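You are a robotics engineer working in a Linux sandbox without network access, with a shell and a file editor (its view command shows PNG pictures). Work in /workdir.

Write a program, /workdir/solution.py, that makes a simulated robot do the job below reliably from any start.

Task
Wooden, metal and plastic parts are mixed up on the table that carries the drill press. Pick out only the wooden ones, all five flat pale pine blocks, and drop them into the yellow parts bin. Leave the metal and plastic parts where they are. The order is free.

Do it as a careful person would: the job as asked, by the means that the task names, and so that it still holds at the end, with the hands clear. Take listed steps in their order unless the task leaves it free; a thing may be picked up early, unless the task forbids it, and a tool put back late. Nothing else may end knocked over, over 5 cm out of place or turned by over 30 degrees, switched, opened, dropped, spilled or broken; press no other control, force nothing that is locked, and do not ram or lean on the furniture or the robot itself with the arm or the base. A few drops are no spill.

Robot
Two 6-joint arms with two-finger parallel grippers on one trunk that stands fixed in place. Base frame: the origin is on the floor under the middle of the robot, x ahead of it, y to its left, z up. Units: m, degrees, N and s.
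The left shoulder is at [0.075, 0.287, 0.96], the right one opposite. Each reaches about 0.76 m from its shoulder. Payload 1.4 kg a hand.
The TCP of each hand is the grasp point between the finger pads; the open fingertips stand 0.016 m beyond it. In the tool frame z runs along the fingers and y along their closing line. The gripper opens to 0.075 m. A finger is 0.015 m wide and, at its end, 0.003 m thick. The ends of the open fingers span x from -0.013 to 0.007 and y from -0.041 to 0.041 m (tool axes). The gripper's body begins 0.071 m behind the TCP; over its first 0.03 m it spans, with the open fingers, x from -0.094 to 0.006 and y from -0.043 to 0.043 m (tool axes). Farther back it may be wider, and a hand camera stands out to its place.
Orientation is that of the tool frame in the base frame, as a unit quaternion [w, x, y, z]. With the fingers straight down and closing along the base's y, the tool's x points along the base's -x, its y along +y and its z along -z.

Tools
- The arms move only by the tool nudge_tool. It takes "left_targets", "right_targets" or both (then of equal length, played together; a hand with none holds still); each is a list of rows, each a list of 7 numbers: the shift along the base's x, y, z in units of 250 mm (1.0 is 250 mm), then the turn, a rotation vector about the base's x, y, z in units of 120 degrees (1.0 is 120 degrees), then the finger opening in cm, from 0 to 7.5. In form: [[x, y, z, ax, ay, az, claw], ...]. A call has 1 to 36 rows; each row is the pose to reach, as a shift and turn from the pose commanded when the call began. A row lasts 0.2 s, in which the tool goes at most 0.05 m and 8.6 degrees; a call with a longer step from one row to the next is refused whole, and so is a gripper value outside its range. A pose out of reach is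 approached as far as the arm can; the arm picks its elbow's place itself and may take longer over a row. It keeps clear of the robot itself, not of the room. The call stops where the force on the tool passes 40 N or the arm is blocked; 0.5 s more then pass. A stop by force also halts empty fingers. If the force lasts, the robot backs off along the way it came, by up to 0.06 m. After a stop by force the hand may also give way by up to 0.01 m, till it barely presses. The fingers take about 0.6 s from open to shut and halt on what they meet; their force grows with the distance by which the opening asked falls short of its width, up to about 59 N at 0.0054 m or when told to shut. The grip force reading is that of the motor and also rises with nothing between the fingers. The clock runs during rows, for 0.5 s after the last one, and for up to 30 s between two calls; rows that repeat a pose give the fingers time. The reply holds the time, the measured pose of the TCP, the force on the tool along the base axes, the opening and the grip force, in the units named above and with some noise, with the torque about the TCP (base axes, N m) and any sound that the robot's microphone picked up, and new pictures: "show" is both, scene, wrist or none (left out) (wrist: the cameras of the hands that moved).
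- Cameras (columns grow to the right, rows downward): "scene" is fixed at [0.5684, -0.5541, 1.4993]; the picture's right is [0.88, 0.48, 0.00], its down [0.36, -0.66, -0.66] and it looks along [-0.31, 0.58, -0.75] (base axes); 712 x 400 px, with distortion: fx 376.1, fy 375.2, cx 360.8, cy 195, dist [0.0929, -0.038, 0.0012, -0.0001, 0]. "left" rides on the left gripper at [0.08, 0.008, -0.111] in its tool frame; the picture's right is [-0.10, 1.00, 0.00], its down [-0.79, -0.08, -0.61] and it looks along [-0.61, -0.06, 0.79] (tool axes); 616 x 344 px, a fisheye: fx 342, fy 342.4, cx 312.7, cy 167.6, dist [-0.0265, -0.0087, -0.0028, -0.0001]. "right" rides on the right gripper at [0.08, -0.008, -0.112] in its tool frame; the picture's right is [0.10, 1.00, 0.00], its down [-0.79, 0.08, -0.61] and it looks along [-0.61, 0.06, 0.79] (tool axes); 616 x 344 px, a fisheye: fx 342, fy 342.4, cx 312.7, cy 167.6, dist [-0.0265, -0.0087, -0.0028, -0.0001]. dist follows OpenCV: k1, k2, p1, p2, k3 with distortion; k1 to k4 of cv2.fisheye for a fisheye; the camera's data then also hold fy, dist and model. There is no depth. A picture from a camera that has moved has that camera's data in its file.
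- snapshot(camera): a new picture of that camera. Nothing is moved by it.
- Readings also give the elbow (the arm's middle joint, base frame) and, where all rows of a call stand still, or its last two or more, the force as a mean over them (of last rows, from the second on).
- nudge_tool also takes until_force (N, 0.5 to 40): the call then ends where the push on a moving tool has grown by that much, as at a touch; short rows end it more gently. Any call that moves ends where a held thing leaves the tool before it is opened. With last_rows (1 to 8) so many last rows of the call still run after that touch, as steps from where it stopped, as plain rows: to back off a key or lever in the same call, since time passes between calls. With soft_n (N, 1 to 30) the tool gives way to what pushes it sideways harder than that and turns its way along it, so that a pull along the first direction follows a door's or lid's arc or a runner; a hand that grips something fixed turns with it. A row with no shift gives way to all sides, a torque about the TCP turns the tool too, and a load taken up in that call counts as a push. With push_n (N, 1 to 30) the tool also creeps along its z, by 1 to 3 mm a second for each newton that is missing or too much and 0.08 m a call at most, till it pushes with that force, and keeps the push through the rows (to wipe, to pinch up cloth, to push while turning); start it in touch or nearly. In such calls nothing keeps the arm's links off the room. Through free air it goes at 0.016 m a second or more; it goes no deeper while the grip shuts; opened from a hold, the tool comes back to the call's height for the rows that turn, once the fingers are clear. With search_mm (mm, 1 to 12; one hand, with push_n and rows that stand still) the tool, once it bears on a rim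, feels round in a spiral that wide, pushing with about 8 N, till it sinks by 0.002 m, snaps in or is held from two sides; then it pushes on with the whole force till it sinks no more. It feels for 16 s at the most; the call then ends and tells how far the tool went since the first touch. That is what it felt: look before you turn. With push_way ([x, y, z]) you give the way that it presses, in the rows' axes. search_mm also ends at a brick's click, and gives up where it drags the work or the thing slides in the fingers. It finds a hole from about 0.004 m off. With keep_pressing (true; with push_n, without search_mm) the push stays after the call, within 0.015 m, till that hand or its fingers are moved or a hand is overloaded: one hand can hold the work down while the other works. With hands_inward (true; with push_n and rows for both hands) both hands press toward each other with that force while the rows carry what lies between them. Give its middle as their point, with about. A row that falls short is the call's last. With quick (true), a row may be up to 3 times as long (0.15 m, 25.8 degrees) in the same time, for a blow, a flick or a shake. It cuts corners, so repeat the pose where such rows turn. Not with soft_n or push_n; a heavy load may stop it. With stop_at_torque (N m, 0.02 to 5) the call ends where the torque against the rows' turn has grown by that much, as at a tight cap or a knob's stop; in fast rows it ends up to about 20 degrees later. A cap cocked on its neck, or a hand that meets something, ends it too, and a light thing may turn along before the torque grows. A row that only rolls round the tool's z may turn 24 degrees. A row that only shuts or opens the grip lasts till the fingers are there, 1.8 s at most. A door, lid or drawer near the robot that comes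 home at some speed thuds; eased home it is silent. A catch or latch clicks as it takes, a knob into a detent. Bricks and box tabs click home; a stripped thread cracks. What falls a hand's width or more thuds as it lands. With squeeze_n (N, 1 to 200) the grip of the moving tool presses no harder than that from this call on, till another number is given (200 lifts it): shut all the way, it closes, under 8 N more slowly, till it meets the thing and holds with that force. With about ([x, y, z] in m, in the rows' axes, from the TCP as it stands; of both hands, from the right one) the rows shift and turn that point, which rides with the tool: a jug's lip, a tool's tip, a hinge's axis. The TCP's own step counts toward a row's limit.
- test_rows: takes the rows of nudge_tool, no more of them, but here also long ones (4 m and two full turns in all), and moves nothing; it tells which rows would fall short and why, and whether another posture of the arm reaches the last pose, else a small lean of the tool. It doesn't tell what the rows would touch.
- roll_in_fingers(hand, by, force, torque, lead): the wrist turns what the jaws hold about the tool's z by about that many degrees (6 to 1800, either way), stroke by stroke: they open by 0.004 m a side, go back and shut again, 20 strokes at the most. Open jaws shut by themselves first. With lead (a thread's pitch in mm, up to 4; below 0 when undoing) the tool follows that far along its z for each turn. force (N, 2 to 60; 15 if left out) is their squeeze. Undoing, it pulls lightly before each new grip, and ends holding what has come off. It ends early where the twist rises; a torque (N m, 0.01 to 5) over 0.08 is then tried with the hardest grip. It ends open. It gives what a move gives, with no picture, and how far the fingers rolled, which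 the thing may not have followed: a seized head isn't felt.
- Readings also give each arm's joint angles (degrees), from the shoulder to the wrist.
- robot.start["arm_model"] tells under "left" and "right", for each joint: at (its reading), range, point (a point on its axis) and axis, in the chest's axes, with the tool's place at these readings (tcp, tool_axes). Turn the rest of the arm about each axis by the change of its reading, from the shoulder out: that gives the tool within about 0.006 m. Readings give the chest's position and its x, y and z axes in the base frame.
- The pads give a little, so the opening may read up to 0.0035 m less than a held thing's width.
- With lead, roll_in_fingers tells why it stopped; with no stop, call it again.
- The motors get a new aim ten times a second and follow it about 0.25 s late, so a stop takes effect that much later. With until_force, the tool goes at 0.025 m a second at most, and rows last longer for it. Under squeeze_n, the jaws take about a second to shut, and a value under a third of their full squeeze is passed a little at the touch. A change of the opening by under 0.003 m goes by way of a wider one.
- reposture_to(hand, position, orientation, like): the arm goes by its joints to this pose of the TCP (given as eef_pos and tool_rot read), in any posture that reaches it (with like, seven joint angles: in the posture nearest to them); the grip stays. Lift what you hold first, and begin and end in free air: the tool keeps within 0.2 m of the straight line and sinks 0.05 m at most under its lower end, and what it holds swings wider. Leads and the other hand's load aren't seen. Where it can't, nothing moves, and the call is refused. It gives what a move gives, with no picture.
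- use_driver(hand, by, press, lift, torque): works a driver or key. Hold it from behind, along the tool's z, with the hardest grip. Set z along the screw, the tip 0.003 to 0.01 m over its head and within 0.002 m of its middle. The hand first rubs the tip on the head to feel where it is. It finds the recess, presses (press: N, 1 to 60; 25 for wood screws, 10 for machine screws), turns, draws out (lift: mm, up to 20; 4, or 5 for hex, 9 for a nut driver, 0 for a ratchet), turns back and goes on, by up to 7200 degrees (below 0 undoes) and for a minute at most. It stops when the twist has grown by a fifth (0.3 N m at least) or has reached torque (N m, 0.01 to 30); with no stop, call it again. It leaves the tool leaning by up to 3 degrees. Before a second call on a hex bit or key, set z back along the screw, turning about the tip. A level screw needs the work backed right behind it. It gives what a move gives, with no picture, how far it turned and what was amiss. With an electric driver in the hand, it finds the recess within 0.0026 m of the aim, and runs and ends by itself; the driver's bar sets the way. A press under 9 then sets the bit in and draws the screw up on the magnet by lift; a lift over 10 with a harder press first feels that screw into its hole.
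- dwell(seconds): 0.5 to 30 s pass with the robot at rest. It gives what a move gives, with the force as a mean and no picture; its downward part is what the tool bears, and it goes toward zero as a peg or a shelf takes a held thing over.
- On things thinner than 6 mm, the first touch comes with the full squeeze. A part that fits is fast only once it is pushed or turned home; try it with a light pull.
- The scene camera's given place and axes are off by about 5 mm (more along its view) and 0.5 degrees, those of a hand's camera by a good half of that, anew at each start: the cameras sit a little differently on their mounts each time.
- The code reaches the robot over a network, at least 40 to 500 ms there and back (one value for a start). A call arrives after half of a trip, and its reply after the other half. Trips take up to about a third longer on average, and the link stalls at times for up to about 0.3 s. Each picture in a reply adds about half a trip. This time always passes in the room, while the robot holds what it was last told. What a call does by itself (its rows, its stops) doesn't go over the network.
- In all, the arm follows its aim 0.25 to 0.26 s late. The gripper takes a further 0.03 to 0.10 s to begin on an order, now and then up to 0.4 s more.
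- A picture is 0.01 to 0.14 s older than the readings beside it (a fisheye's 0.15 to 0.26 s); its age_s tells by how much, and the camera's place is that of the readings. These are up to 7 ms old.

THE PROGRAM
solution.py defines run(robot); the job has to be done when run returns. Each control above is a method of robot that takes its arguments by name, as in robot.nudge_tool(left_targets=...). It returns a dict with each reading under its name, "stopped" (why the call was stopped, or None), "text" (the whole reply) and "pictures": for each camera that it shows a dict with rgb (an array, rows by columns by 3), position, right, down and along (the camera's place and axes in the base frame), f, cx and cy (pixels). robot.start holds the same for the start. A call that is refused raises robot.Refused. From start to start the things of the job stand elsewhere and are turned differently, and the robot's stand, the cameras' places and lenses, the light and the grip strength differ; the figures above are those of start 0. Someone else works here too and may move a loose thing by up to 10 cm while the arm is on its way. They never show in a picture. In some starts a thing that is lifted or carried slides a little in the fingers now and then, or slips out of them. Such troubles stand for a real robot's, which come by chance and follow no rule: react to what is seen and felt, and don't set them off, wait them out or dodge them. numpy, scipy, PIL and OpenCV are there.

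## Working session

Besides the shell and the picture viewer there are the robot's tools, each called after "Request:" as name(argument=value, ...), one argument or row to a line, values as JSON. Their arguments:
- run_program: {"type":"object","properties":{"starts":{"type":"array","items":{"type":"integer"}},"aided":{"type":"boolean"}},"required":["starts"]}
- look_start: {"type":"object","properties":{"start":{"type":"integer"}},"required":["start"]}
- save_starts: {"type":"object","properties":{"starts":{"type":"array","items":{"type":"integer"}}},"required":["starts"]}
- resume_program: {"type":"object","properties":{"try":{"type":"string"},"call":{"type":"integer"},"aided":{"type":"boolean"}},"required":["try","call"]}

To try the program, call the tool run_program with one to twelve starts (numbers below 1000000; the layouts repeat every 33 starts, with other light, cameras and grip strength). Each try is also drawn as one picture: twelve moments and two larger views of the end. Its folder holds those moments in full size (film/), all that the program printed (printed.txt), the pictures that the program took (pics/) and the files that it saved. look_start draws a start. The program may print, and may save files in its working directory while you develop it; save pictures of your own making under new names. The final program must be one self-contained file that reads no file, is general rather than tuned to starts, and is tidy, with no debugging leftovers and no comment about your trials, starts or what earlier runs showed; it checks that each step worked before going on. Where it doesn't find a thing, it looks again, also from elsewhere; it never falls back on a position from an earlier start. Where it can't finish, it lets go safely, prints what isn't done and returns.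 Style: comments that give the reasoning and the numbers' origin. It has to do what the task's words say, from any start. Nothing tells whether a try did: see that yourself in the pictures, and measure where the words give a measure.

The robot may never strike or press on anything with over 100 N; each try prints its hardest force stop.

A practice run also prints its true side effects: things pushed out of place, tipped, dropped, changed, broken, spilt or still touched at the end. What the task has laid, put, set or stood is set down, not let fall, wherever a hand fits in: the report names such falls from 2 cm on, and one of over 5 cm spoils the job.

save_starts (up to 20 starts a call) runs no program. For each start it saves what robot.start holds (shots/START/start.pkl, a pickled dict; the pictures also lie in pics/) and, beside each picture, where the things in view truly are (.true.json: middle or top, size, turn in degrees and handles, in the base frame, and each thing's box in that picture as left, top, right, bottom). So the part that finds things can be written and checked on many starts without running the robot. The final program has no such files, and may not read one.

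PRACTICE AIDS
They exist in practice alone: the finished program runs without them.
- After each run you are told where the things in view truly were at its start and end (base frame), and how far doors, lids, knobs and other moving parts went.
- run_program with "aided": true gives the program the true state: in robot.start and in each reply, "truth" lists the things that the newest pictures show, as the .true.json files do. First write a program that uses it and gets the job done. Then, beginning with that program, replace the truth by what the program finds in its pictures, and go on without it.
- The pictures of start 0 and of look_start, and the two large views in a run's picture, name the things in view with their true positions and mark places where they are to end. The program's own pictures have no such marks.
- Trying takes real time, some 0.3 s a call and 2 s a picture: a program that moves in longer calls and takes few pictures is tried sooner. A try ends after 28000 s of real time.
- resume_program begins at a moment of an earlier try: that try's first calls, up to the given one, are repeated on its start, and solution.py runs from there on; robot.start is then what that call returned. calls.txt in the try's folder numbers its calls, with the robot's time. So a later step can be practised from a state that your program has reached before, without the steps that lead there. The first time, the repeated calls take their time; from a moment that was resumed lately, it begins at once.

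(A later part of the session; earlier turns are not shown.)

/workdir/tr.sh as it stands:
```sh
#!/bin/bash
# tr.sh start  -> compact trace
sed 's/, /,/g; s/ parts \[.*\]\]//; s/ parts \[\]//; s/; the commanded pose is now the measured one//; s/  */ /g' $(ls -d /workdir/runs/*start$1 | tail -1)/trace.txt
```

```bash
cd /workdir && export OPENBLAS_NUM_THREADS=1; ./tr.sh 106 | head -150 | cut -c1-260; cd dev; cat ed.py; python rep.py old t106:9,10,11,12,13,14
```

```text
 look 0 corr [-1. 1.5 -1.4 -0.8 -2. 0.5] seen [(461,-253,150),(312,-291,-1),(345,-176,85),(457,-135,-4),(346,-75,92)] kept [] marks [(392,103,-143)]
SURVEY []
 7.0 l n24 at [269,409,1000,0,0,0] lag [-1,-1,-1] F [-4.1,-0.7,-2.0] w 0.075 
 10.2 r n12 at [331,-202,981,24,0,-27] lag [1,-2,0] F [2.6,1.4,2.2] w 0.075 
 look 1 corr [-1.4 -4.1 -3.2 -0.5 0.5 0. ] seen [(458,-136,-4)] kept [(461,-253,150),(312,-291,-1),(345,-176,85),(346,-75,92)] marks [(392,106,-144),(647,22,89)]
PICK ['left',(346,-75,92)]
 14.4 r n12 at [268,-407,998,0,0,0] lag [-2,3,-3] F [-2.8,1.6,-2.3] w 0.075 
 19.4 l n21 at [344,-29,823,-88,0,0] lag [-1,1,4] F [-3.7,4.7,0.1] w 0.075 
 look 2 corr [-5. -1. -4.5 -0.1 0.1 1. ] seen [(344,-176,85),(345,-76,92)] kept [(458,-136,-4),(461,-253,150),(312,-291,-1)] marks [(395,106,-144),(647,22,89)]
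 22.4 l n 7 at [344,-49,758,-88,0,0] lag [0,2,3] F [-1.4,3.3,0.8] w 0.075 
 look 3 corr [-1.1 0.4 -1. 0.1 0.1 0.1] seen [(346,-76,92),(345,-176,85)] kept [(458,-136,-4),(461,-253,150),(312,-291,-1)] marks [(395,106,-144),(647,22,89)]
 24.4 l n 2 at [343,-49,749,-88,0,0] lag [-1,2,4] F [-2.9,5.2,0.4] w 0.075 
 25.6 l n 2 at [346,-53,741,-88,0,-1] lag [0,1,5] F [-1.6,3.6,1.7] w 0.075 
 26.7 l n 2 at [347,-54,735,-88,0,-1] lag [2,-1,7] F [-0.2,1.1,1.3] w 0.075 
 27.9 l n 2 at [345,-51,725,-88,0,0] lag [2,0,6] F [0.5,0.0,1.2] w 0.075 
 29.1 l n 2 at [345,-51,719,-88,0,0] lag [2,0,6] F [-0.9,1.1,1.7] w 0.075 
 31.0 l n 2 at [345,-51,718,-88,0,0] lag [2,0,5] F [-3.2,4.4,2.3] w 0.0593 
 32.5 l n 4 at [342,-48,746,-88,-1,1] lag [-2,3,-9] F [1.6,-1.3,-1.8] w 0.0593 
 look 4 corr [ 0. -0.3 0.6 -0.2 -0.1 -0.1] seen [(458,-134,-4)] kept [(345,-176,85),(461,-253,150),(312,-291,-1)] marks [(395,105,-144),(647,22,89)] held [-25. -0. 8.8] 1
STORE ['left']
 40.2 l n28 at [409,118,839,36,0,-12] lag [-1,2,1] F [-5.0,3.3,-0.7] w 0.0593 
 look 5 corr [ 0.6 -0.7 -1.9 0.1 -0.1 0. ] seen [] kept [(458,-134,-4),(345,-176,85),(461,-253,150),(312,-291,-1)] marks [(395,106,-144),(647,22,89)] held [-25.3 0.2 9. ] 4
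 42.2 l n 2 at [414,115,824,36,0,-12] lag [2,-1,5] F [1.1,-0.4,1.7] w 0.0593 
 43.4 l n 2 at [410,118,802,36,0,-12] lag [0,-1,3] F [0.4,-0.2,0.5] w 0.0593 
 44.5 l n 2 at [413,118,786,36,0,-12] lag [0,-3,4] F [-1.6,0.2,0.4] w 0.0593 
 45.7 l n 2 at [415,121,769,36,0,-12] lag [1,-1,3] F [-0.1,-0.1,1.1] w 0.0593 
 46.9 l n 2 at [416,120,752,36,0,-12] lag [1,-2,4] F [0.3,0.6,1.3] w 0.0593 
 48.0 l n 2 at [416,122,734,36,0,-12] lag [1,-1,3] F [0.6,-0.1,1.1] w 0.0593 
 49.4 l n 2 at [417,121,734,36,-1,-12] lag [2,-1,3] F [0.6,-1.2,1.1] w 0.0693 
 51.6 l n 7 at [406,120,835,36,1,-12] lag [-4,3,-6] F [-0.4,1.0,-2.5] w 0.0693 
 52.8 l n 2 at [406,119,835,36,1,-12] lag [-3,2,-5] F [0.5,0.3,-2.2] w 0.075 
 look 6 corr [ 2.9 1.8 -0.2 0.2 -0.3 0. ] seen [] kept [(458,-134,-4),(345,-176,85),(461,-253,150),(312,-291,-1)] marks [(392,103,-144),(647,22,89)]
PICK ['left',(458,-134,-4)]
 57.8 l n17 at [375,-132,826,-3,-1,-36] lag [-1,-3,6] F [-1.2,1.6,1.3] w 0.075 
 look 7 corr [-0.9 -1.4 0.1 -0.1 -0.2 -0.4] seen [(460,-136,-4),(462,-253,150)] kept [(345,-176,85),(312,-291,-1)] marks [(390,106,-145),(647,22,89)]
 61.0 l n 8 at [452,-136,760,-4,0,-36] lag [0,0,5] F [-4.5,7.1,1.5] w 0.075 
 61.9 l n 1 at [453,-137,756,-4,0,-36] lag [1,-1,4] F [-6.4,7.7,2.6] w 0.075 
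 look 8 corr [-2. 0.3 -0.8 0.2 -0. -0.2] seen [(464,-253,150),(457,-64,1)] kept [(345,-176,85),(312,-291,-1)] marks [(390,106,-145),(647,22,89)]
SETBACK ('a block is no longer where it was',)
PICK ['left',(457,-64,1)]
 65.8 l n11 at [374,-64,815,1,0,-35] lag [0,1,-4] F [1.2,-0.9,-0.9] w 0.075 
 look 9 corr [ 0.9 0.2 1.2 -0.1 -0.4 0.2] seen [(463,-252,151),(455,-62,1)] kept [(345,-176,85),(312,-291,-1)] marks [(392,104,-144),(647,22,89)]
 69.0 l n 8 at [448,-64,762,1,0,-37] lag [1,-2,6] F [0.2,-0.3,0.5] w 0.075 
 70.0 l n 1 at [447,-64,758,1,0,-36] lag [1,-4,8] F [-1.1,0.8,0.8] w 0.075 
 look 10 corr [-0.6 -0.9 -1.1 0.1 0.3 -0.1] seen [(456,-62,1)] kept [(463,-252,151),(345,-176,85),(312,-291,-1)] marks [(391,104,-144),(647,22,89)]
 72.0 l n 2 at [445,-62,746,1,0,-35] lag [-1,-2,5] F [-3.4,4.1,3.7] w 0.075 
 73.1 l n 2 at [448,-64,741,1,0,-36] lag [-1,-4,7] F [-0.4,-0.4,1.8] w 0.075 
 74.3 l n 2 at [450,-64,735,1,0,-36] lag [1,-4,8] F [-0.5,0.1,1.8] w 0.075 
 75.5 l n 2 at [449,-63,727,1,0,-36] lag [2,-4,7] F [0.0,-0.6,0.9] w 0.075 
 76.7 l n 2 at [447,-61,717,1,0,-36] lag [0,-2,5] F [-3.3,3.4,3.5] w 0.0749 
 78.5 l n 2 at [448,-62,718,1,0,-36] lag [2,-3,6] F [0.8,-1.4,1.3] w 0.0591 
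 80.1 l n 4 at [444,-59,745,1,1,-35] lag [-4,4,-10] F [1.2,0.7,-2.3] w 0.0591 
 look 11 corr [-0. 0. 1.8 0.1 -0.1 0. ] seen [] kept [(463,-252,151),(345,-176,85),(312,-291,-1)] marks [(616,292,-133),(647,22,89)] held [-1.5 -0.2 11.2] -36
STORE ['left']
 88.4 l n31 at [633,313,840,34,0,-30] lag [-1,1,2] F [-9.5,0.9,-1.1] w 0.0591 
 look 12 corr [0. 0. 0. 0. 0. 0.] seen [] kept [(463,-252,151),(345,-176,85),(312,-291,-1)] marks [(616,292,-133),(647,22,89)] held [ 1.7 -0.2 14.7] -38
 90.0 l n 1 at [634,311,844,35,0,-30] lag [-1,0,1] F [7.6,0.0,1.4] w 0.0591 
 91.2 l n 2 at [636,312,828,35,0,-30] lag [-1,-2,5] F [-11.2,0.2,-0.5] w 0.0591 
 92.4 l n 2 at [638,315,806,35,0,-30] lag [-1,-3,5] F [0.9,0.3,2.0] w 0.0591 
 93.5 l n 2 at [641,320,786,35,0,-30] lag [0,-1,5] F [-2.4,-0.1,1.8] w 0.0588 
 94.7 l n 2 at [637,320,762,35,1,-29] lag [-5,-2,0] F [-7.2,-0.8,0.4] w 0.0588 
 96.5 l n 2 at [637,320,764,35,1,-29] lag [-5,-2,2] F [-6.2,-0.6,0.7] w 0.0688 
 98.5 l n 6 at [631,313,834,35,1,-29] lag [-3,1,-11] F [8.0,-0.8,-2.0] w 0.0688 
 99.7 l n 2 at [631,313,835,35,0,-29] lag [-3,1,-10] F [-0.7,-0.2,-2.1] w 0.0748 
 look 13 corr [0. 0. 0. 0. 0. 0.] seen [] kept [(463,-252,151),(345,-176,85),(312,-291,-1)] marks [(616,292,-133),(647,22,89)]
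SETBACK ('a block is not seen where it was let go',)
FIND_AGAIN []
 103.8 l n13 at [539,322,871,0,0,-9] lag [-3,-2,-9] F [0.2,0.1,-1.8] w 0.0748 
 look 14 corr [-1.2 1.2 -0.6 0.1 0.1 -0. ] seen [] kept [(463,-252,151),(345,-176,85),(312,-291,-1)] marks [(617,291,-133),(647,22,89)]
 106.7 l n 6 at [516,329,876,0,0,-9] lag [-1,-1,-4] F [11.8,0.4,1.4] w 0.0748 
 look 15 corr [ 0. -0. 0.1 0.1 -0. 0. ] seen [(634,324,38)] kept [(463,-252,151),(345,-176,85),(312,-291,-1)] marks [(365,204,-162),(647,22,89)]
PICK ['left',(634,324,38)]
 111.4 l n12 at [508,293,777,37,-1,-24] lag [2,0,7] F [0.2,0.6,1.2] w 0.0748 
 look 16 corr [ 1.1 -1.1 1.4 0.2 -0.3 0.2] seen [(636,324,38)] kept [(463,-252,151),(345,-176,85),(312,-291,-1)] marks [(362,205,-162),(647,22,89)]
 115.2 l n11 at [615,306,762,38,0,-24] lag [2,-1,6] F [-3.9,0.4,0.9] w 0.0748 
 116.3 l n 1 at [614,306,758,38,0,-24] lag [3,-2,7] F [6.8,-0.7,-0.1] w 0.0748 
 look 17 corr [-0.7 -0.7 -3.9 0.3 -0.3 0.1] seen [(636,325,37)] kept [(463,-252,151),(345,-176,85),(312,-291,-1)] marks [(362,205,-162),(647,22,89)]
 118.2 l n 2 at [613,306,748,38,0,-25] lag [3,-2,8] F [2.5,-0.5,2.2] w 0.0748 
 119.3 l n 2 at [610,308,736,37,1,-23] lag [0,-1,4] F [-2.1,0.5,-0.1] w 0.0748 
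 120.5 l n 2 at [614,308,732,37,0,-24] lag [2,-1,5] F [2.2,-0.5,1.3] w 0.0748 
 121.7 l n 2 at [613,308,727,37,0,-24] lag [2,-1,7] F [-2.2,-0.2,0.7] w 0.0748 
 122.9 l n 2 at [612,308,721,37,0,-24] lag [1,-1,8] F [4.3,-0.2,3.0] w 0.0747 
 124.8 l n 2 at [615,307,720,37,0,-24] lag [3,-2,8] F [-3.7,0.2,2.8] w 0.0594 
 126.3 l n 4 at [607,306,741,37,1,-22] lag [-7,-1,-15] F [1.1,0.1,-3.3] w 0.0594 
 look 18 corr [0. 0. 0. 0. 0. 0.] seen [] kept [(463,-252,151),(345,-176,85),(312,-291,-1)] marks [(362,205,-162),(647,22,89)] held [-21.9 -0.1 21.3] -26
 128.2 l n 2 at [601,306,765,37,1,-21] lag [-5,0,-12] F [1.6,-0.3,-2.0] w 0.0594 
STORE ['left']
 133.1 l n18 at [321,192,869,19,1,6] lag [2,1,-2] F [3.9,-0.7,-1.1] w 0.0594 
 look 19 corr [ 0.6 -0. -1.2 -0.2 -0.2 0.7] seen [(343,-177,85)] kept [(463,-252,151),(312,-291,-1)] marks [(364,206,-161),(647,22,89)] held [-21.1 0.1 20. ] -27
 135.1 l n 2 at [320,190,857,19,0,5] lag [3,1,4] F [0.4,0.9,1.6] w 0.0594 
 136.3 l n 2 at [314,189,831,19,0,6] lag [3,1,1] F [-0.2,-0.2,0.5] w 0.0594 
 137.4 l n 2 at [312,188,816,19,0,6] lag [3,0,1] F [0.5,-0.4,1.6] w 0.0594 
 138.6 l n 2 at [308,188,799,19,0,6] lag [2,1,1] F [0.3,0.4,0.8] w 0.0594 
 139.8 l n 2 at [306,187,782,19,0,6] lag [2,1,2] F [0.2,0.3,0.7] w 0.0594 
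 140.9 l n 2 at [303,184,764,19,0,6] lag [2,0,2] F [0.3,0.3,1.3] w 0.0594 
 142.3 l n 2 at [302,184,764,18,0,6] lag [1,0,2] F [0.1,0.0,1.7] w 0.0694 
 144.5 l n 7 at [318,190,868,19,0,6] lag [-3,-1,-2] F [4.8,-1.1,-0.5] w 0.0694 
 145.9 l n 2 at [318,191,868,19,0,7] lag [-3,0,-2] F [-1.1,-0.5,-1.8] w 0.075 
 look 20 corr [-0.8 -0.5 -0.2 -0.1 0. -0.1] seen [(343,-177,85)] kept [(463,-252,151),(312,-291,-1)] marks [(365,207,-161),(647,22,89)]
PICK ['left',(343,-177,85)]
 153.3 l n28 at [350,-117,824,-94,0,-36] lag [2,-1,4] F [-4.2,3.4,-0.1] w 0.075 
 look 21 corr [-0.2 0.5 -0.7 0.4 -0.4 0.3] seen [(462,-252,150),(312,-292,0),(345,-176,85)] kept [] marks [(365,207,-161),(647,22,89)]
 156.5 l n 8 at [344,-191,762,-95,0,-36] lag [0,-1,6] F [-3.5,5.7,1.0] w 0.075 
 157.5 l n 1 at [344,-190,756,-95,0,-36] lag [0,0,5] F [-4.5,6.8,1.5] w 0.075 
 look 22 corr [-0.8 0.3 -1.2 0.4 -0.1 0. ] seen [(462,-253,150),(346,-176,85)] kept [(312,-292,0)] marks [(365,207,-161),(647,22,89)]
 159.4 l n 2 at [343,-189,746,-95,0,-35] lag [-1,1,5] F [-2.6,5.3,1.6] w 0.075 
 160.6 l n 2 at [346,-192,743,-95,0,-36] lag [1,-1,8] F [-3.4,3.8,1.7] w 0.075 
 161.7 l n 2 at [346,-193,735,-95,0,-36] lag [2,-2,7] F [-1.3,1.6,1.8] w 0.075 
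 162.9 l n 2 at [345,-191,727,-95,0,-36] lag [2,-2,7] F [-2.1,1.6,1.9] w 0.075 
 164.1 l n 2 at [344,-191,721,-95,0,-36] lag [2,-3,9] F [-0.1,0.2,1.2] w 0.075 
 165.9 l n 2 at [344,-192,721,-96,0,-36] lag [1,-3,8] F [-1.5,1.9,1.3] w 0.0591 
 167.5 l n 4 at [342,-188,747,-96,-1,-35] lag [-3,3,-9] F [2.0,-1.8,-2.6] w 0.0591 
 look 23 corr [0. 0. 0. 0. 0. 0.] seen [] kept [(462,-253,150),(312,-292,0)] marks [(365,207,-161),(647,22,89)] held [17.5 0.1 -2. ] -34
STORE ['left']
 174.8 l n27 at [405,221,828,18,1,-35] lag [-5,-1,-8] F [0.1,-0.2,-2.3] w 0.0591 
 look 24 corr [ 0.4 -1.2 1.1 -0.1 0.1 0.3] seen [] kept [(462,-253,150),(312,-292,0)] marks [(364,207,-162),(647,22,89)] held [20.4 -0.9 -5.3] -37
 176.5 l n 1 at [411,224,834,19,0,-36] lag [-6,0,-7] F [1.9,-1.9,-2.8] w 0.0591 
 177.7 l n 2 at [422,224,827,19,-1,-37] lag [1,0,3] F [0.3,-1.2,1.6] w 0.0591 
 178.8 l n 2 at [420,227,797,18,0,-36] lag [0,0,2] F [-2.1,0.6,1.4] w 0.0591 
 180.1 l n 2 at [424,227,781,19,0,-36] lag [0,0,1] F [1.2,-1.0,1.2] w 0.0591 
 181.2 l n 2 at [429,228,764,18,0,-36] lag [0,-1,0] F [0.4,-0.6,1.0] w 0.0591 
 182.4 l n 2 at [428,232,744,18,0,-35] lag [-5,1,-2] F [-3.4,-0.3,2.3] w 0.0591 
 183.8 l n 2 at [432,231,746,18,0,-36] lag [-2,0,0] F [-3.1,0.3,0.7] w 0.0691 
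 185.8 l n 6 at [410,225,827,17,0,-35] lag [-3,1,-6] F [0.8,1.0,-1.9] w 0.0691 
 187.2 l n 2 at [410,225,829,18,1,-35] lag [-3,2,-5] F [0.1,0.3,-2.3] w 0.075 
 look 25 corr [ 3.3 1.1 1. 0.2 -0.3 -0. ] seen [] kept [(462,-253,150),(312,-292,0)] marks [(359,205,-162),(647,22,89)]
PICK ['right',(462,-253,150)]
 192.1 l n16 at [269,407,999,0,0,0] lag [-1,-3,-1] F [-2.1,-1.3,-2.5] w 0.075 
 195.7 r n14 at [435,-254,825,-29,7,0] lag [-1,-2,2] F [-0.9,-0.9,0.7] w 0.075 
 look 26 corr [ 0.8 -1.1 4.7 -0.1 -0.3 -0. ] seen [(462,-252,150)] kept [(312,-292,0)] marks [(359,205,-162),(647,22,89)]
 198.6 r n 7 at [459,-254,761,-29,7,-1] lag [1,-2,2] F [-5.0,-0.7,1.5] w 0.075 
 look 27 corr [ 0.4 -0.6 3. -0. -0.1 0. ] seen [(461,-252,150)] kept [(312,-292,0)] marks [(359,205,-162),(647,22,89)]
 200.4 r n 2 at [458,-253,757,-29,7,0] lag [0,-2,2] F [-2.2,-0.3,1.6] w 0.075 
 201.6 r n 2 at [459,-253,751,-29,7,0] lag [1,-2,3] F [-2.7,-0.8,1.5] w 0.075 
 202.8 r n 2 at [460,-251,745,-30,7,0] lag [3,-2,4] F [-1.5,-1.5,1.7] w 0.075 
 204.0 r n 2 at [462,-251,739,-30,7,-1] lag [5,-1,6] F [0.1,-0.2,1.2] w 0.075 
 205.1 r n 2 at [458,-251,729,-30,7,0] lag [4,-1,4] F [1.0,-0.1,1.0] w 0.075 
 206.3 r n 2 at [457,-251,724,-30,7,0] lag [3,-1,5] F [-1.2,0.1,1.2] w 0.075 
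 208.4 r n 2 at [457,-251,724,-30,7,0] lag [3,-1,5] F [0.1,-0.3,2.2] w 0.06 
 209.9 r n 4 at [453,-252,751,-30,6,1] lag [-5,-1,-8] F [0.9,-0.4,-2.6] w 0.06 
 look 28 corr [0. 0. 0. 0. 0. 0.] seen [] kept [(312,-292,0)] marks [(359,205,-162),(647,22,89)] held [-4.4 0.1 15.6] 1
 211.7 r n 2 at [448,-252,779,-30,6,2] lag [-5,0,-8] F [-0.2,0.5,-2.9] w 0.06 
HAND_OVER ['right']
 215.8 r n14 at [367,-98,766,-40,1,1] lag [0,-1,3] F [-1.4,-1.4,0.1] w 0.06 
 217.0 r n 2 at [368,-97,757,-40,1,1] lag [1,0,5] F [-0.7,-0.7,1.0] w 0.06 
 218.2 r n 2 at [367,-97,745,-41,1,1] lag [2,1,3] F [-0.4,-0.7,0.7] w 0.06 
 219.3 r n 2 at [366,-98,736,-40,1,1] lag [1,1,3] F [-3.5,-2.1,1.8] w 0.06 
 220.5 r n 2 at [365,-99,726,-41,0,2] lag [-1,0,3] F [-2.0,-1.6,2.1] w 0.06 
 221.7 r n 2 at [365,-98,727,-41,0,2] lag [-1,0,3] F [-1.6,-0.3,0.9] w 0.0698 
 223.1 r n 3 at [363,-100,758,-41,0,2] lag [-3,-2,-4] F [0.7,-0.6,-1.7] w 0.0698 
def edit(p,*pairs):
    p='/workdir/'+p; s=open(p).read()
    for a,b in zip(pairs[::2],pairs[1::2]):
        if isinstance(a,tuple):
            i=s.index(a[0]); j=len(s) if a[1] is None else s.index(a[1],i); s=s[:i]+b+s[j:]
        else:
            assert s.count(a)==1,(s.count(a),a); s=s.replace(a,b)
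    open(p,'w').write(s)
```

View /workdir/dev/pics/z.png

```text
The path /workdir/dev/pics/z.png does not exist. Please provide a valid path.
```

View /workdir/pics/z.png

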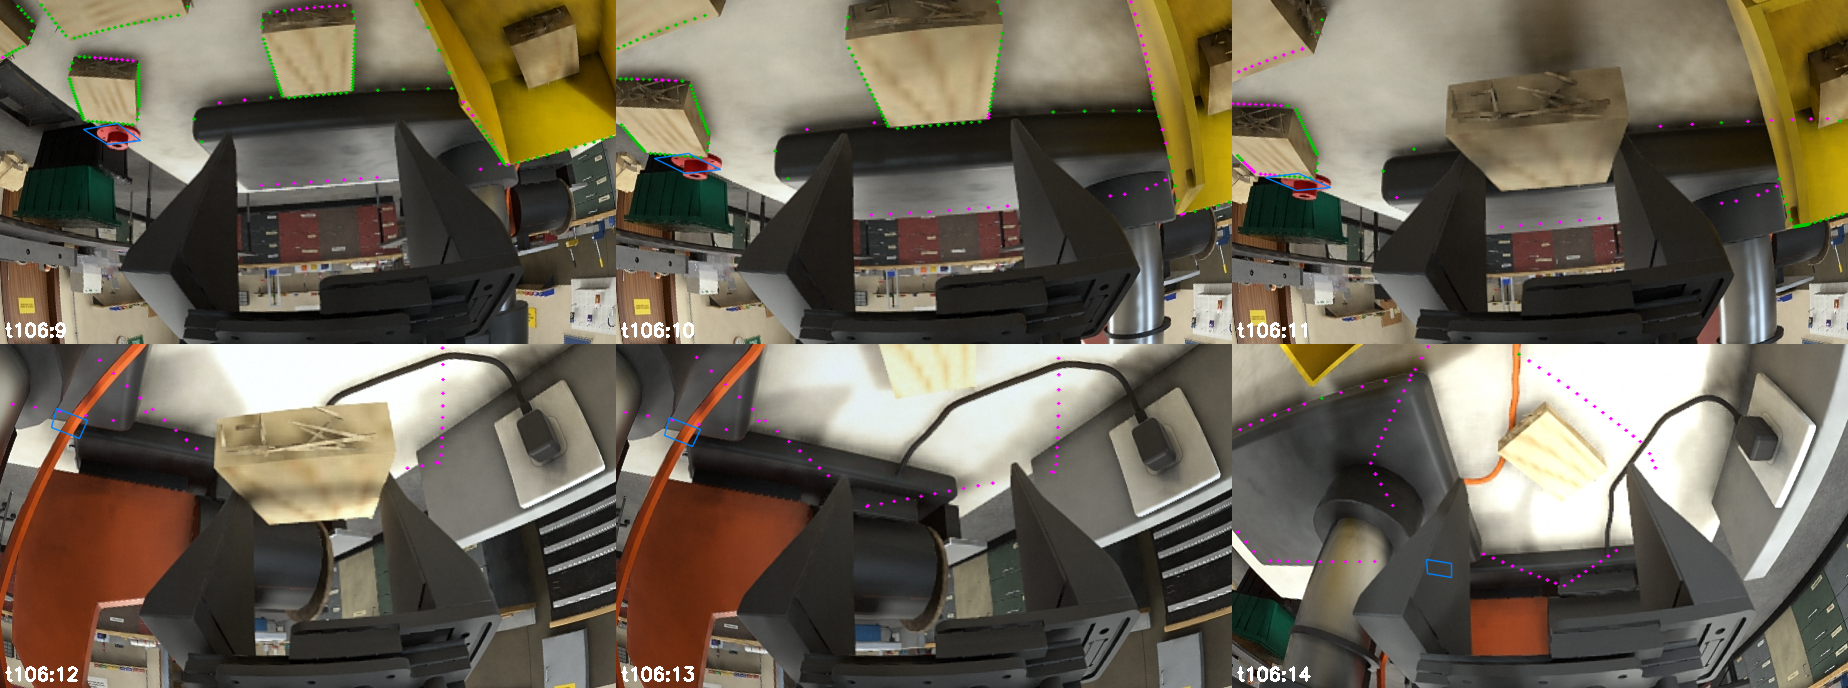

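```bash
cd /workdir && for s in 109 114 115; do echo == $s; ./tr.sh $s | grep -E "^[A-Z]|look" | cut -c1-230; done
```

```text
== 109
 look 0 corr [ 0.8 3.9 -4.2 0.7 -0.3 -0.5] seen [(394,-277,90),(497,-291,77),(418,-155,60),(381,-32,-3),(527,-88,69)] kept [] marks [(408,89,-177)]
SURVEY []
 look 1 corr [ 0.3 -1.5 -3.4 -0. 0.8 0.4] seen [(527,-89,69),(381,-31,-3)] kept [(394,-277,90),(497,-291,77),(418,-155,60)] marks [(409,90,-177),(690,25,90)]
SLIDE ['right',(381,-31,-3)]
 look 2 corr [ 2.1 -1.6 -1.1 -0.3 -0.1 -0.5] seen [(419,-154,60),(383,-31,-3),(527,-89,69)] kept [(394,-277,90),(497,-291,77)] marks [(405,90,-178),(690,25,90)]
 look 3 corr [-0.3 -0.2 -0. 0.1 0.1 -0.1] seen [(360,-65,-2),(393,-275,90),(419,-153,60),(527,-88,69)] kept [(497,-291,77)] marks [(409,91,-178),(690,25,90)]
PICK ['left',(360,-65,-2)]
 look 4 corr [-1.6 0.6 -2.3 1. 0.1 0.2] seen [(394,-275,90),(420,-154,59),(527,-88,68),(359,-66,-2)] kept [(497,-291,77)] marks [(409,91,-178),(690,25,90)]
 look 5 corr [-3.3 0. -0.1 -0.1 -0.4 -0.2] seen [(394,-275,90),(421,-154,59),(359,-66,-1),(528,-88,68)] kept [(497,-291,77)] marks [(409,92,-178),(690,25,90)]
 look 6 corr [ 0.1 0.4 -0.2 -0. -0.1 0. ] seen [(394,-276,90),(420,-154,59)] kept [(528,-88,68),(497,-291,77)] marks [(409,92,-177),(690,25,90)] held [15. -0.4 -2.7] -17
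STORE ['left']
 look 7 corr [-0.6 -2.9 3.1 -0.1 0.4 -0.1] seen [(528,-87,69),(414,-134,150)] kept [(394,-276,90),(497,-291,77)] marks [(410,92,-178),(690,25,90)] held [16.9 -0.3 0.9] -25
 look 8 corr [-0.1 1.3 -0.3 0.2 0.1 0. ] seen [(527,-88,69)] kept [(414,-134,150),(394,-276,90),(497,-291,77)] marks [(411,92,-177),(690,25,90)]
PICK ['left',(414,-134,150)]
 look 9 corr [ 0.2 0.2 -2.5 -0.1 -0.5 0.2] seen [(394,-276,90),(528,-88,69),(419,-154,59),(496,-290,77)] kept [] marks [(412,91,-177),(690,25,90)]
SETBACK ('a block is no longer where it was',)
FIND_AGAIN []
 look 10 corr [-1.3 -0.2 -0.4 -0.3 -0.2 -0.2] seen [(497,-290,77),(420,-153,60),(528,-88,69)] kept [(394,-276,90)] marks [(411,91,-178),(690,25,90)]
PICK ['right',(420,-153,60)]
 look 11 corr [-1.9 0. 1.3 0.3 -0.2 0.4] seen [(419,-154,59),(498,-289,77),(528,-88,69)] kept [(394,-276,90)] marks [(413,91,-177),(690,25,90)]
 look 12 corr [ 0.4 -0.2 1.1 0.1 -0.2 -0.1] seen [(419,-154,59),(528,-88,69),(487,-270,167)] kept [(394,-276,90)] marks [(412,91,-177),(690,25,90)]
 look 13 corr [-0.2 0. -1. -0. -0. -0. ] seen [(487,-270,167)] kept [(528,-88,69),(394,-276,90)] marks [(412,91,-177),(690,25,90)] held [ 0.3 0.2 12.7] -13
HAND_OVER ['right']
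 look 14 corr [-0.5 -0.8 0.1 -0.1 0.2 0.2] seen [(410,-81,20),(528,-87,69),(497,-289,78)] kept [(394,-276,90)] marks [(413,91,-177),(690,25,90)]
PICK ['left',(410,-81,20)]
 look 15 corr [ 0.2 2.1 -1.1 0.1 -0.4 -0.2] seen [(498,-290,77),(394,-275,90),(412,-81,20),(530,-89,69)] kept [] marks [(408,91,-178),(690,25,90)]
 look 16 corr [-0.7 -0.4 0.3 -0.1 -0.2 -0.2] seen [(499,-290,77),(441,-174,20)] kept [(394,-275,90),(530,-89,69)] marks [(407,92,-178),(690,25,90)]
SETBACK ('a block is no longer where it was',)
PICK ['right',(441,-174,20)]
 look 17 corr [ 0. 0.2 0.1 0.2 -0.1 0.4] seen [(439,-174,20),(498,-289,77),(529,-88,68)] kept [(394,-275,90)] marks [(411,90,-177),(690,25,90)]
 look 18 corr [ 0.3 -0. 0.7 0.2 -0. 0.1] seen [(498,-289,77),(439,-175,20),(529,-88,68)] kept [(394,-275,90)] marks [(410,90,-177),(690,25,90)]
 look 19 corr [-0.2 0.9 -1.1 -0. -0.2 -0. ] seen [(498,-289,77)] kept [(529,-88,68),(394,-275,90)] marks [(410,89,-177),(690,25,90)] held [-4.3 0.1 11.1] -23
HAND_OVER ['right']
 look 20 corr [-0.1 -0.7 0.1 0. 0.2 0. ] seen [(394,-275,90),(429,-82,-19)] kept [(498,-289,77),(529,-88,68)] marks [(412,91,-177),(690,25,90)]
PICK ['left',(429,-82,-19)]
 look 21 corr [ 1.4 0.4 -0.2 0.2 0.1 0.3] seen [(394,-274,90),(429,-82,-19),(497,-289,77),(528,-88,69)] kept [] marks [(412,91,-177),(690,25,90)]
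 look 22 corr [-2. -0.2 -0.1 -0.1 -0.2 -0.1] seen [(395,-275,90),(430,-82,-19)] kept [(497,-289,77),(528,-88,69)] marks [(413,92,-177),(690,25,90)]
 look 23 corr [ 0.4 1. -0.8 0.1 -0.1 0.1] seen [(394,-277,90)] kept [(497,-289,77),(528,-88,69)] marks [(413,91,-177),(690,25,90)] held [-5.3 0.2 7.9] -19
STORE ['left']
 look 24 corr [ 1.1 -2.9 2.9 0.1 0.2 -0.1] seen [(529,-88,69),(496,-288,77)] kept [(394,-277,90)] marks [(413,92,-177),(690,25,90)] held [-1.9 0.1 13.6] -26
 look 25 corr [ 0. 0.6 -0.3 -0.3 -0.1 0. ] seen [(497,-289,78),(528,-88,69),(394,-277,90)] kept [] marks [(413,92,-178),(690,25,90)]
PICK ['right',(394,-277,90)]
 look 26 corr [-0.3 -1. 0.1 0. -0.4 0.1] seen [(394,-276,90),(497,-290,77)] kept [(528,-88,69)] marks [(413,92,-178),(690,25,90)]
 look 27 corr [ 0.4 1.5 1.1 0.1 -0.1 0.1] seen [(393,-277,90),(497,-291,78)] kept [(528,-88,69)] marks [(413,92,-178),(690,25,90)]
 look 28 corr [ 0.2 -0.5 -0.6 0.1 -0. -0. ] seen [(497,-290,77)] kept [(528,-88,69)] marks [(413,92,-178),(690,25,90)] held [-0.8 0.1 9.7] -12
HAND_OVER ['right']
 look 29 corr [0.2 0.1 0.5 0.3 0.6 0. ] seen [(430,-81,160),(496,-290,77),(528,-88,70)] kept [] marks [(414,93,-178),(690,25,90)]
PICK ['left',(430,-81,160)]
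 look 30 corr [ 0.3 2.2 -0.1 0.4 0.1 0.3] seen [(431,-80,160),(496,-290,77),(528,-89,70)] kept [] marks [(414,92,-178),(690,25,90)]
 look 31 corr [-0.8 0.1 -0.8 0.1 -0.2 -0. ] seen [(431,-81,160)] kept [(496,-290,77),(528,-89,70)] marks [(414,92,-178),(690,25,90)]
 look 32 corr [-0.3 0.1 -0.3 -0.1 0. 0. ] seen [] kept [(496,-290,77),(528,-89,70)] marks [(414,92,-178),(690,25,90)] held [-3.6 -0. 7. ] -19
STORE ['left']
 look 33 corr [-1.7 -1.2 2.6 -0.3 -0.1 -0.1] seen [(529,-89,69)] kept [(496,-290,77)] marks [(414,93,-177),(690,25,90)] held [-1.9 0.1 9.1] -25
 look 34 corr [ 0.2 0.8 0.1 -0.1 -0.1 0.1] seen [(528,-90,69)] kept [(496,-290,77)] marks [(414,92,-177),(690,25,90)]
PICK ['right',(496,-290,77)]
 look 35 corr [-0.9 -0.5 0.4 0.6 -0. 0. ] seen [(497,-291,77),(527,-88,69)] kept [] marks [(415,92,-177),(690,25,90)]
 look 36 corr [-0. -0.3 1.4 0.1 -0.1 -0.1] seen [(497,-291,77),(527,-88,69)] kept [] marks [(415,92,-177),(690,25,90)]
 look 37 corr [0. 0. 0. 0. 0. 0.] seen [] kept [(527,-88,69)] marks [(415,92,-177),(690,25,90)] held [-2.6 -0.1 11.8] -12
HAND_OVER ['right']
 look 38 corr [-0. 0.4 -0.3 0.3 0.5 -0. ] seen [(430,-61,0),(528,-87,69)] kept [] marks [(414,92,-177),(690,25,90)]
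PICK ['left',(430,-61,0)]
 look 39 corr [-0.7 1. -0.6 0.2 -0.4 0.3] seen [(431,-61,-1),(528,-88,68)] kept [] marks [(414,93,-177),(690,25,90)]
 look 40 corr [-0.8 0.2 -0.6 0.1 -0. -0.1] seen [(432,-61,0)] kept [(528,-88,68)] marks [(414,92,-177),(690,25,90)]
 look 41 corr [-0.1 0. -0.7 -0.1 0. 0. ] seen [] kept [(528,-88,68)] marks [(414,92,-177),(690,25,90)] held [ 2.2 0.1 12.7] -24
STORE ['left']
 look 42 corr [-0.1 0.2 2.5 -0.3 -0.3 -0.2] seen [(528,-87,68)] kept [] marks [(414,91,-177),(690,25,90)] held [ 2.6 0.1 12.6] -24
 look 43 corr [-0. 0.4 0. -0. -0.1 0.1] seen [(528,-88,68)] kept [] marks [(414,91,-178),(690,25,90)]
SLIDE ['right',(528,-88,68)]
 look 44 corr [-1.4 -0.9 -2.6 0.5 0.3 -0.2] seen [(528,-87,68)] kept [] marks [(414,91,-177),(690,25,90)]
 look 45 corr [ 1.2 1.5 -0.7 -0.1 -0.1 0.2] seen [(456,-101,66)] kept [] marks [(415,92,-177),(690,25,90)]
PICK ['right',(456,-101,66)]
 look 46 corr [-0.4 3.2 -1. -0.1 -0.6 0.1] seen [(456,-102,65)] kept [] marks [(415,91,-177),(690,25,90)]
 look 47 corr [ 1.1 -1. 1.5 -0.2 -0.1 -0.1] seen [(456,-101,65)] kept [] marks [(414,91,-176),(690,25,90)]
 look 48 corr [-0.3 0.2 -0.1 0. -0. 0. ] seen [] kept [] marks [(415,90,-176),(690,25,90)] held [-1.6 0. 11.8] -36
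HAND_OVER ['right']
 look 49 corr [ 0.4 -0.7 -1.2 -0.1 0. 0.1] seen [(410,-60,40)] kept [] marks [(414,91,-178),(690,25,90)]
PICK ['left',(410,-60,40)]
 look 50 corr [ 0.1 -1.3 -2.8 0.1 0. 0.2] seen [(410,-61,40)] kept [] marks [(414,93,-178),(690,25,90)]
 look 51 corr [ 0.3 1.4 0.3 -0.2 -0. -0.1] seen [(411,-62,40)] kept [] marks [(413,91,-177),(690,25,90)]
 look 52 corr [ 0.2 0.1 0.1 -0.1 -0. 0. ] seen [] kept [] marks [(413,91,-178),(690,25,90)] held [-3.7 0.1 7.5] 1
STORE ['left']
 look 53 corr [-1.5 0.5 6.4 -0.1 -0.3 -0.1] seen [] kept [] marks [(414,91,-177),(690,25,90)] held [-4.2 0. 9.2] 1
 look 54 corr [-0.2 -0.7 -2.8 -0.1 -0. -0. ] seen [] kept [] marks [(414,92,-177),(690,25,90)]
SURVEY []
 look 55 corr [ 1.9 0.8 -0.7 0.3 0.3 -0.2] seen [] kept [] marks [(413,92,-178),(690,25,90)]
 look 56 corr [ 0.3 -0.5 4.7 -0.4 -0.6 0.1] seen [] kept [] marks [(413,92,-178),(690,25,90)]
 look 57 corr [ 2.4 0.4 0.7 0.1 -0.4 -0.3] seen [] kept [] marks [(411,92,-178),(690,25,90)]
 look 58 corr [ 2.6 -0.3 -1.4 -0.2 0.1 -0.3] seen [] kept [] marks [(409,92,-177),(690,25,90)]
WITHDRAW []
== 114
 look 0 corr [-1.8 0.8 -4.1 -1.5 -0.7 -0.6] seen [(406,46,2),(399,-248,8),(557,24,18),(449,-84,86),(575,-118,69)] kept [] marks [(487,176,1)]
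SURVEY []
 look 1 corr [ 2.6 -5.1 -4.1 -1.1 -0.2 -0.1] seen [(406,46,2),(574,-118,69),(448,-84,86),(557,24,18)] kept [(399,-248,8)] marks [(488,178,0),(754,76,90)]
PICK ['left',(557,24,18)]
 look 2 corr [ 1. 1.5 -5.5 0.4 0.6 -0.3] seen [(558,24,18),(574,-116,69)] kept [(406,46,2),(448,-84,86),(399,-248,8)] marks [(486,176,0),(754,76,90)]
 look 3 corr [-3.6 -1.6 -1.3 -0.1 0. 0.1] seen [(557,23,18),(575,-115,68)] kept [(406,46,2),(448,-84,86),(399,-248,8)] marks [(488,176,0),(754,76,90)]
 look 4 corr [ 0. 1.3 -0.7 -0.1 -0.1 0.1] seen [(575,-115,68)] kept [(406,46,2),(448,-84,86),(399,-248,8)] marks [(488,175,0),(754,76,90)] held [ 4.7 -0. 14.1] -36
STORE ['left']
 look 5 corr [-1.3 0.8 2.7 -0.1 -0.5 -0.2] seen [(574,-116,69),(449,-84,86)] kept [(406,46,2),(399,-248,8)] marks [(488,175,0),(754,76,90)] held [ 5. 0.1 14.5] -37
 look 6 corr [-0.3 -0.2 0.2 0.1 -0.2 -0.1] seen [(575,-117,69),(449,-84,86)] kept [(406,46,2),(399,-248,8)] marks [(489,176,0),(754,76,90)]
SETBACK ('a block is not seen where it was let go',)
FIND_AGAIN []
 look 7 corr [ 1.2 0.9 -0.7 0.2 -0.6 0.2] seen [(574,-116,69),(449,-84,86),(407,46,1)] kept [(399,-248,8)] marks [(487,175,0),(754,76,90)]
 look 8 corr [-0.5 1.2 -5. -0.8 -0.2 0.1] seen [(449,-84,86),(573,-117,69),(407,45,2)] kept [(399,-248,8)] marks [(489,176,1),(754,76,90)]
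PICK ['left',(407,45,2)]
 look 9 corr [-0.8 -2.1 1. 0.4 -0.5 0. ] seen [(399,-247,8),(407,45,2),(449,-84,85)] kept [(573,-117,69)] marks [(490,177,0),(754,76,90)]
 look 10 corr [-0.3 -0.2 -1.1 -0.2 -0.1 -0.1] seen [(449,-84,85),(500,33,174)] kept [(399,-247,8),(573,-117,69)] marks [(489,177,0),(754,76,90)]
SETBACK ('a block is no longer where it was',)
PICK ['left',(500,33,174)]
 look 11 corr [-0.2 0.5 0. 0.2 0.1 0. ] seen [(501,32,174),(449,-84,85),(573,-118,69),(417,-259,100)] kept [] marks [(489,177,1),(754,76,90)]
 look 12 corr [-1.1 -0.5 -0.4 0. -0.1 -0.2] seen [(501,33,174),(574,-117,69),(450,-84,85)] kept [(417,-259,100)] marks [(488,177,1),(754,76,90)]
 look 13 corr [ 0.3 0.8 -1.4 -0.1 0. 0. ] seen [(574,-118,69),(449,-84,85)] kept [(417,-259,100)] marks [(488,177,0),(754,76,90)] held [-2.1 -0.1 14.7] -24
STORE ['left']
 look 14 corr [ 0.5 0. -1.2 -0.6 -0.3 -0. ] seen [(574,-118,69),(449,-84,86)] kept [(417,-259,100)] marks [(488,176,0),(754,76,90)] held [-1.5 -0.3 14.7] -24
 look 15 corr [-0.1 -0.3 -0. -0.1 -0. -0. ] seen [(575,-118,69),(449,-84,86)] kept [(417,-259,100)] marks [(488,177,0),(754,76,90)]
PICK ['left',(449,-84,86)]
 look 16 corr [ 0.4 0.9 -1.3 0.4 -0. 0.2] seen [(574,-118,69),(449,-84,85),(400,-249,9)] kept [] marks [(488,177,0),(754,76,90)]
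 look 17 corr [-0.4 0.7 -1.7 0.1 -0.1 -0. ] seen [(450,-85,85),(575,-118,69)] kept [(400,-249,9)] marks [(488,177,0),(754,76,90)]
 look 18 corr [-0.3 0.3 -1.1 0.1 0. 0. ] seen [(575,-118,69)] kept [(400,-249,9)] marks [(488,177,0),(754,76,90)] held [13.6 0.2 -4.8] -29
STORE ['left']
 look 19 corr [-0.3 1. 2.5 -0.2 0. -0.2] seen [(576,-118,69)] kept [(400,-249,9)] marks [(487,175,0),(754,76,90)] held [16.4 0.3 -2.8] -35
 look 20 corr [ 0.8 -0.3 -3. -0.2 -0.1 0.1] seen [(574,-117,69)] kept [(400,-249,9)] marks [(487,175,1),(754,76,90)]
PICK ['right',(400,-249,9)]
 look 21 corr [ 1.7 -1.8 -1.4 -0.3 -0.4 0.2] seen [(399,-248,9),(575,-119,69)] kept [] marks [(486,176,1),(754,76,90)]
 look 22 corr [ 0.9 -0.4 1.3 -0. -0.1 -0. ] seen [(398,-248,8)] kept [(575,-119,69)] marks [(486,177,1),(754,76,90)]
 look 23 corr [-0.2 0.1 -0.3 -0. 0. 0.1] seen [] kept [(575,-119,69)] marks [(487,177,1),(754,76,90)] held [-1.8 -0. 10. ] -12
HAND_OVER ['right']
 look 24 corr [ 2.8 -2. -1.1 -0.4 0.4 -0.1] seen [(472,-63,0),(572,-117,69)] kept [] marks [(487,178,0),(754,76,90)]
PICK ['left',(472,-63,0)]
 look 25 corr [-1.2 0.4 -0.8 0.6 0.1 0.1] seen [(473,-63,0),(572,-116,69)] kept [] marks [(486,178,0),(754,76,90)]
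 look 26 corr [-2. -0.6 -0.6 0.1 0.4 0.1] seen [(473,-63,0),(573,-116,69)] kept [] marks [(487,178,-1),(754,76,90)]
 look 27 corr [-0.3 0.1 -0.7 -0.1 0. 0.1] seen [] kept [(573,-116,69)] marks [(488,178,-1),(754,76,90)] held [-4.1 0.1 11.1] -24
STORE ['left']
 look 28 corr [-0.9 1.2 -3.1 -0.8 -0.5 0. ] seen [(572,-116,69)] kept [] marks [(489,177,0),(754,76,90)] held [-3.7 0.3 11.3] -25
 look 29 corr [-0.1 0. -0.4 -0.1 -0.1 -0. ] seen [(572,-116,69)] kept [] marks [(489,177,0),(754,76,90)]
PICK ['right',(572,-116,69)]
 look 30 corr [ 1.3 4.1 -1. 0.1 0.1 -0.4] seen [(573,-117,68)] kept [] marks [(488,176,0),(754,76,90)]
 look 31 corr [ 1. 0.9 1.7 -0.5 -0.4 -0.4] seen [(573,-115,68)] kept [] marks [(487,174,1),(754,76,90)]
 look 32 corr [-0.3 0.8 -0.2 -0.2 -0.2 -0. ] seen [] kept [] marks [(487,173,1),(754,76,90)] held [-15.5 -0.4 29.6] -37
HAND_OVER ['right']
 look 33 corr [-0.6 -3.2 -2.8 -0.9 -0.3 0.1] seen [(471,-2,39)] kept [] marks [(486,176,1),(754,76,90)]
PICK ['left',(471,-2,39)]
 look 34 corr [-3.9 0.6 -0.4 0.3 -0.6 0.4] seen [(473,-3,39)] kept [] marks [(487,177,0),(754,76,90)]
 look 35 corr [-1.5 -0.3 -0.2 0. -0.3 0.3] seen [(474,-3,40)] kept [] marks [(488,177,-2),(754,76,90)]
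 look 36 corr [ 0.1 0.8 0.1 -0.2 -0. 0. ] seen [] kept [] marks [(488,175,-2),(754,76,90)] held [-1.8 0.1 10. ] -24
STORE ['left']
 look 37 corr [ 0.4 -2.5 2.5 -0.1 -0.1 -0.4] seen [] kept [] marks [(487,177,-1),(754,76,90)] held [ 4.9 0.3 21.5] -24
 look 38 corr [-0.2 1.9 0.6 0.3 0.2 -0.1] seen [] kept [] marks [(488,172,0),(754,76,90)]
SURVEY []
 look 39 corr [-1.8 -3.9 -1.3 -0.5 -0.1 0. ] seen [] kept [] marks [(489,175,0),(754,76,90)]
 look 40 corr [-0.8 -1.3 4.3 0.1 -0.5 0.1] seen [] kept [] marks [(489,175,-1),(754,76,90)]
 look 41 corr [ 0.7 -0.5 -0.2 -0.1 -0.3 -0.3] seen [] kept [] marks [(489,176,0),(754,76,90)]
 look 42 corr [ 0.6 -0.4 1.2 -0.1 -0.4 -0. ] seen [] kept [] marks [(488,176,0),(754,76,90)]
WITHDRAW []
== 115
 look 0 corr [ 3. 11.6 -0.5 1.6 2.4 -0.5] seen [(389,56,167),(557,-91,103),(449,-72,87),(459,-182,102),(564,57,-6)] kept [] marks [(488,190,1)]
SURVEY []
 look 1 corr [ 2.3 0.8 -9.2 0. 1.6 0.6] seen [(389,55,167),(556,-91,103),(449,-72,87),(563,57,-5),(459,-182,102)] kept [] marks [(489,190,0),(752,83,90)]
PICK ['left',(389,55,167)]
 look 2 corr [-2. 3. -1.8 0.4 -0.4 -0.1] seen [(388,55,167),(459,-182,102),(449,-72,86),(558,-92,103),(563,56,-6)] kept [] marks [(488,191,1),(752,83,90)]
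 look 3 corr [ 2. -1.5 1.3 -0.1 0.4 -0. ] seen [(389,55,167),(562,56,-6),(449,-70,86)] kept [(459,-182,102),(558,-92,103)] marks [(487,190,1),(752,83,90)]
 look 4 corr [-0.1 0.6 -1. -0.1 -0. 0. ] seen [(450,-70,86)] kept [(562,56,-6),(459,-182,102),(558,-92,103)] marks [(487,189,1),(752,83,90)] held [-2. -0.3 16.6] -24
STORE ['left']
 look 5 corr [-0.9 -0.1 1.8 -0.7 0.1 -0.2] seen [(557,-91,103),(563,57,-6),(450,-72,86)] kept [(459,-182,102)] marks [(487,189,0),(752,83,90)] held [-1.2 -0.2 15.9] -23
 look 6 corr [ 0.6 -1.7 -3.5 -0.2 -0.2 -0.1] seen [(558,-91,103),(563,58,-6),(450,-71,86)] kept [(459,-182,102)] marks [(486,190,0),(752,83,90)]
PICK ['left',(450,-71,86)]
 look 7 corr [0.2 3.5 0. 0.1 0.1 0. ] seen [(556,-91,103),(460,-183,102),(450,-71,86)] kept [(563,58,-6)] marks [(486,190,0),(752,83,90)]
 look 8 corr [ 0.8 0.7 0.5 0.3 0.3 -0.1] seen [(556,-90,103),(460,-184,102),(450,-72,86)] kept [(563,58,-6)] marks [(486,190,0),(752,83,90)]
 look 9 corr [-0.2 -0.1 -0.9 -0. 0.1 -0. ] seen [(556,-90,104)] kept [(460,-184,102),(563,58,-6)] marks [(486,190,0),(752,83,90)] held [19. 0. 4.8] -23
STORE ['left']
 look 10 corr [ 1.8 -3.5 -0.5 -0.8 0.1 -0.4] seen [(557,-90,103),(563,59,-6)] kept [(460,-184,102)] marks [(484,190,0),(752,83,90)] held [18.5 0. 4.5] -23
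 look 11 corr [ 0.6 1.1 -0.3 -0. -0.1 0.1] seen [(557,-90,103),(563,58,-6)] kept [(460,-184,102)] marks [(484,189,1),(752,83,90)]
PICK ['left',(563,58,-6)]
 look 12 corr [-0.8 0.8 1.8 -0.1 0.4 -0.3] seen [(556,-90,104),(563,57,-6),(460,-184,102)] kept [] marks [(485,189,1),(752,83,90)]
 look 13 corr [ 0.4 -2.6 1.1 -0.2 0. -0. ] seen [(556,-89,104),(563,58,-6)] kept [(460,-184,102)] marks [(484,189,1),(752,83,90)]
 look 14 corr [ 0.1 0.4 -0.6 0.1 -0.1 0. ] seen [(557,-90,104)] kept [(460,-184,102)] marks [(483,189,0),(752,83,90)] held [23.7 -0.5 1.9] -37
STORE ['left']
 look 15 corr [-1.5 0.4 -0.1 -0.5 -0.1 -0.3] seen [(558,-90,103)] kept [(460,-184,102)] marks [(483,189,0),(752,83,90)] held [25. -1.7 -2. ] -38
 look 16 corr [-0.9 0. 0.1 -0. 0.1 0.1] seen [(557,-91,103)] kept [(460,-184,102)] marks [(486,190,1),(752,83,90)]
SETBACK ('a block is not seen where it was let go',)
FIND_AGAIN []
 look 17 corr [ 2.2 0.1 2.6 0.2 -0.3 0. ] seen [(556,-91,103)] kept [(460,-184,102)] marks [(485,190,1),(752,83,90)]
 look 18 corr [ 0.3 -0.3 -1.9 -0.5 -0.2 0.5] seen [(555,-90,103),(459,-184,103)] kept [] marks [(487,190,1),(752,83,90)]
PICK ['left',(555,-90,103)]
 look 19 corr [-2.4 0.5 -0.3 0.1 0.3 -0. ] seen [(556,-90,103),(460,-184,102)] kept [] marks [(487,190,1),(752,83,90)]
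 look 20 corr [ 0.8 0.7 1. 0.2 -0. 0. ] seen [(555,-91,103)] kept [(460,-184,102)] marks [(487,190,1),(752,83,90)]
 look 21 corr [0. 0. 0. 0. 0. 0.] seen [] kept [(460,-184,102)] marks [(487,190,1),(752,83,90)] held [-13.8 -0.9 29.9] -35
STORE ['left']
 look 22 corr [-1.1 0.4 3.4 -0. 0.3 0.3] seen [(459,-184,103)] kept [] marks [(488,190,1),(752,83,90)] held [-13.8 -1. 28.7] -37
 look 23 corr [-0.5 -0.3 -0.1 -0.1 0.1 -0.1] seen [(459,-184,103)] kept [] marks [(489,190,1),(752,83,90)]
PICK ['left',(459,-184,103)]
 look 24 corr [-0.6 1.4 -1.4 0.6 -0.1 0.2] seen [(460,-185,102)] kept [] marks [(489,190,1),(752,83,90)]
 look 25 corr [ 0.5 0.1 -0. 0.4 0.1 0. ] seen [(459,-185,102)] kept [] marks [(489,190,1),(752,83,90)]
 look 26 corr [0. 0. 0. 0. 0. 0.] seen [] kept [] marks [(489,190,1),(752,83,90)] held [-18.5 0.2 24.5] -35
STORE ['left']
 look 27 corr [-1.1 -1.1 2.2 -0.1 -0.6 -0.3] seen [] kept [] marks [(490,191,2),(752,83,90)] held [-18.2 0.3 24.7] -35
 look 28 corr [-0.6 0.5 -0. 0.1 -0.1 -0. ] seen [] kept [] marks [(491,190,2),(752,83,90)]
SURVEY []
 look 29 corr [ 0.5 -1.3 0.9 0.1 -0.3 -0.1] seen [] kept [] marks [(490,191,1),(752,83,90)]
 look 30 corr [ 0.6 1.1 -3.2 0.2 0.4 0.4] seen [] kept [] marks [(490,190,0),(752,83,90)]
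 look 31 corr [ 1.9 -1.8 1.2 -0. -0.5 -0.7] seen [] kept [] marks [(489,192,-1),(752,83,90)]
 look 32 corr [ 3.3 2.3 -0.3 0.4 -0.1 -0. ] seen [] kept [] marks [(486,190,1),(752,83,90)]
WITHDRAW []
```

```bash
cd /workdir/dev && export OPENBLAS_NUM_THREADS=1; python rep.py old t109:7,12,13 t114:11,6 t115:16
```

```text
(no output)
```

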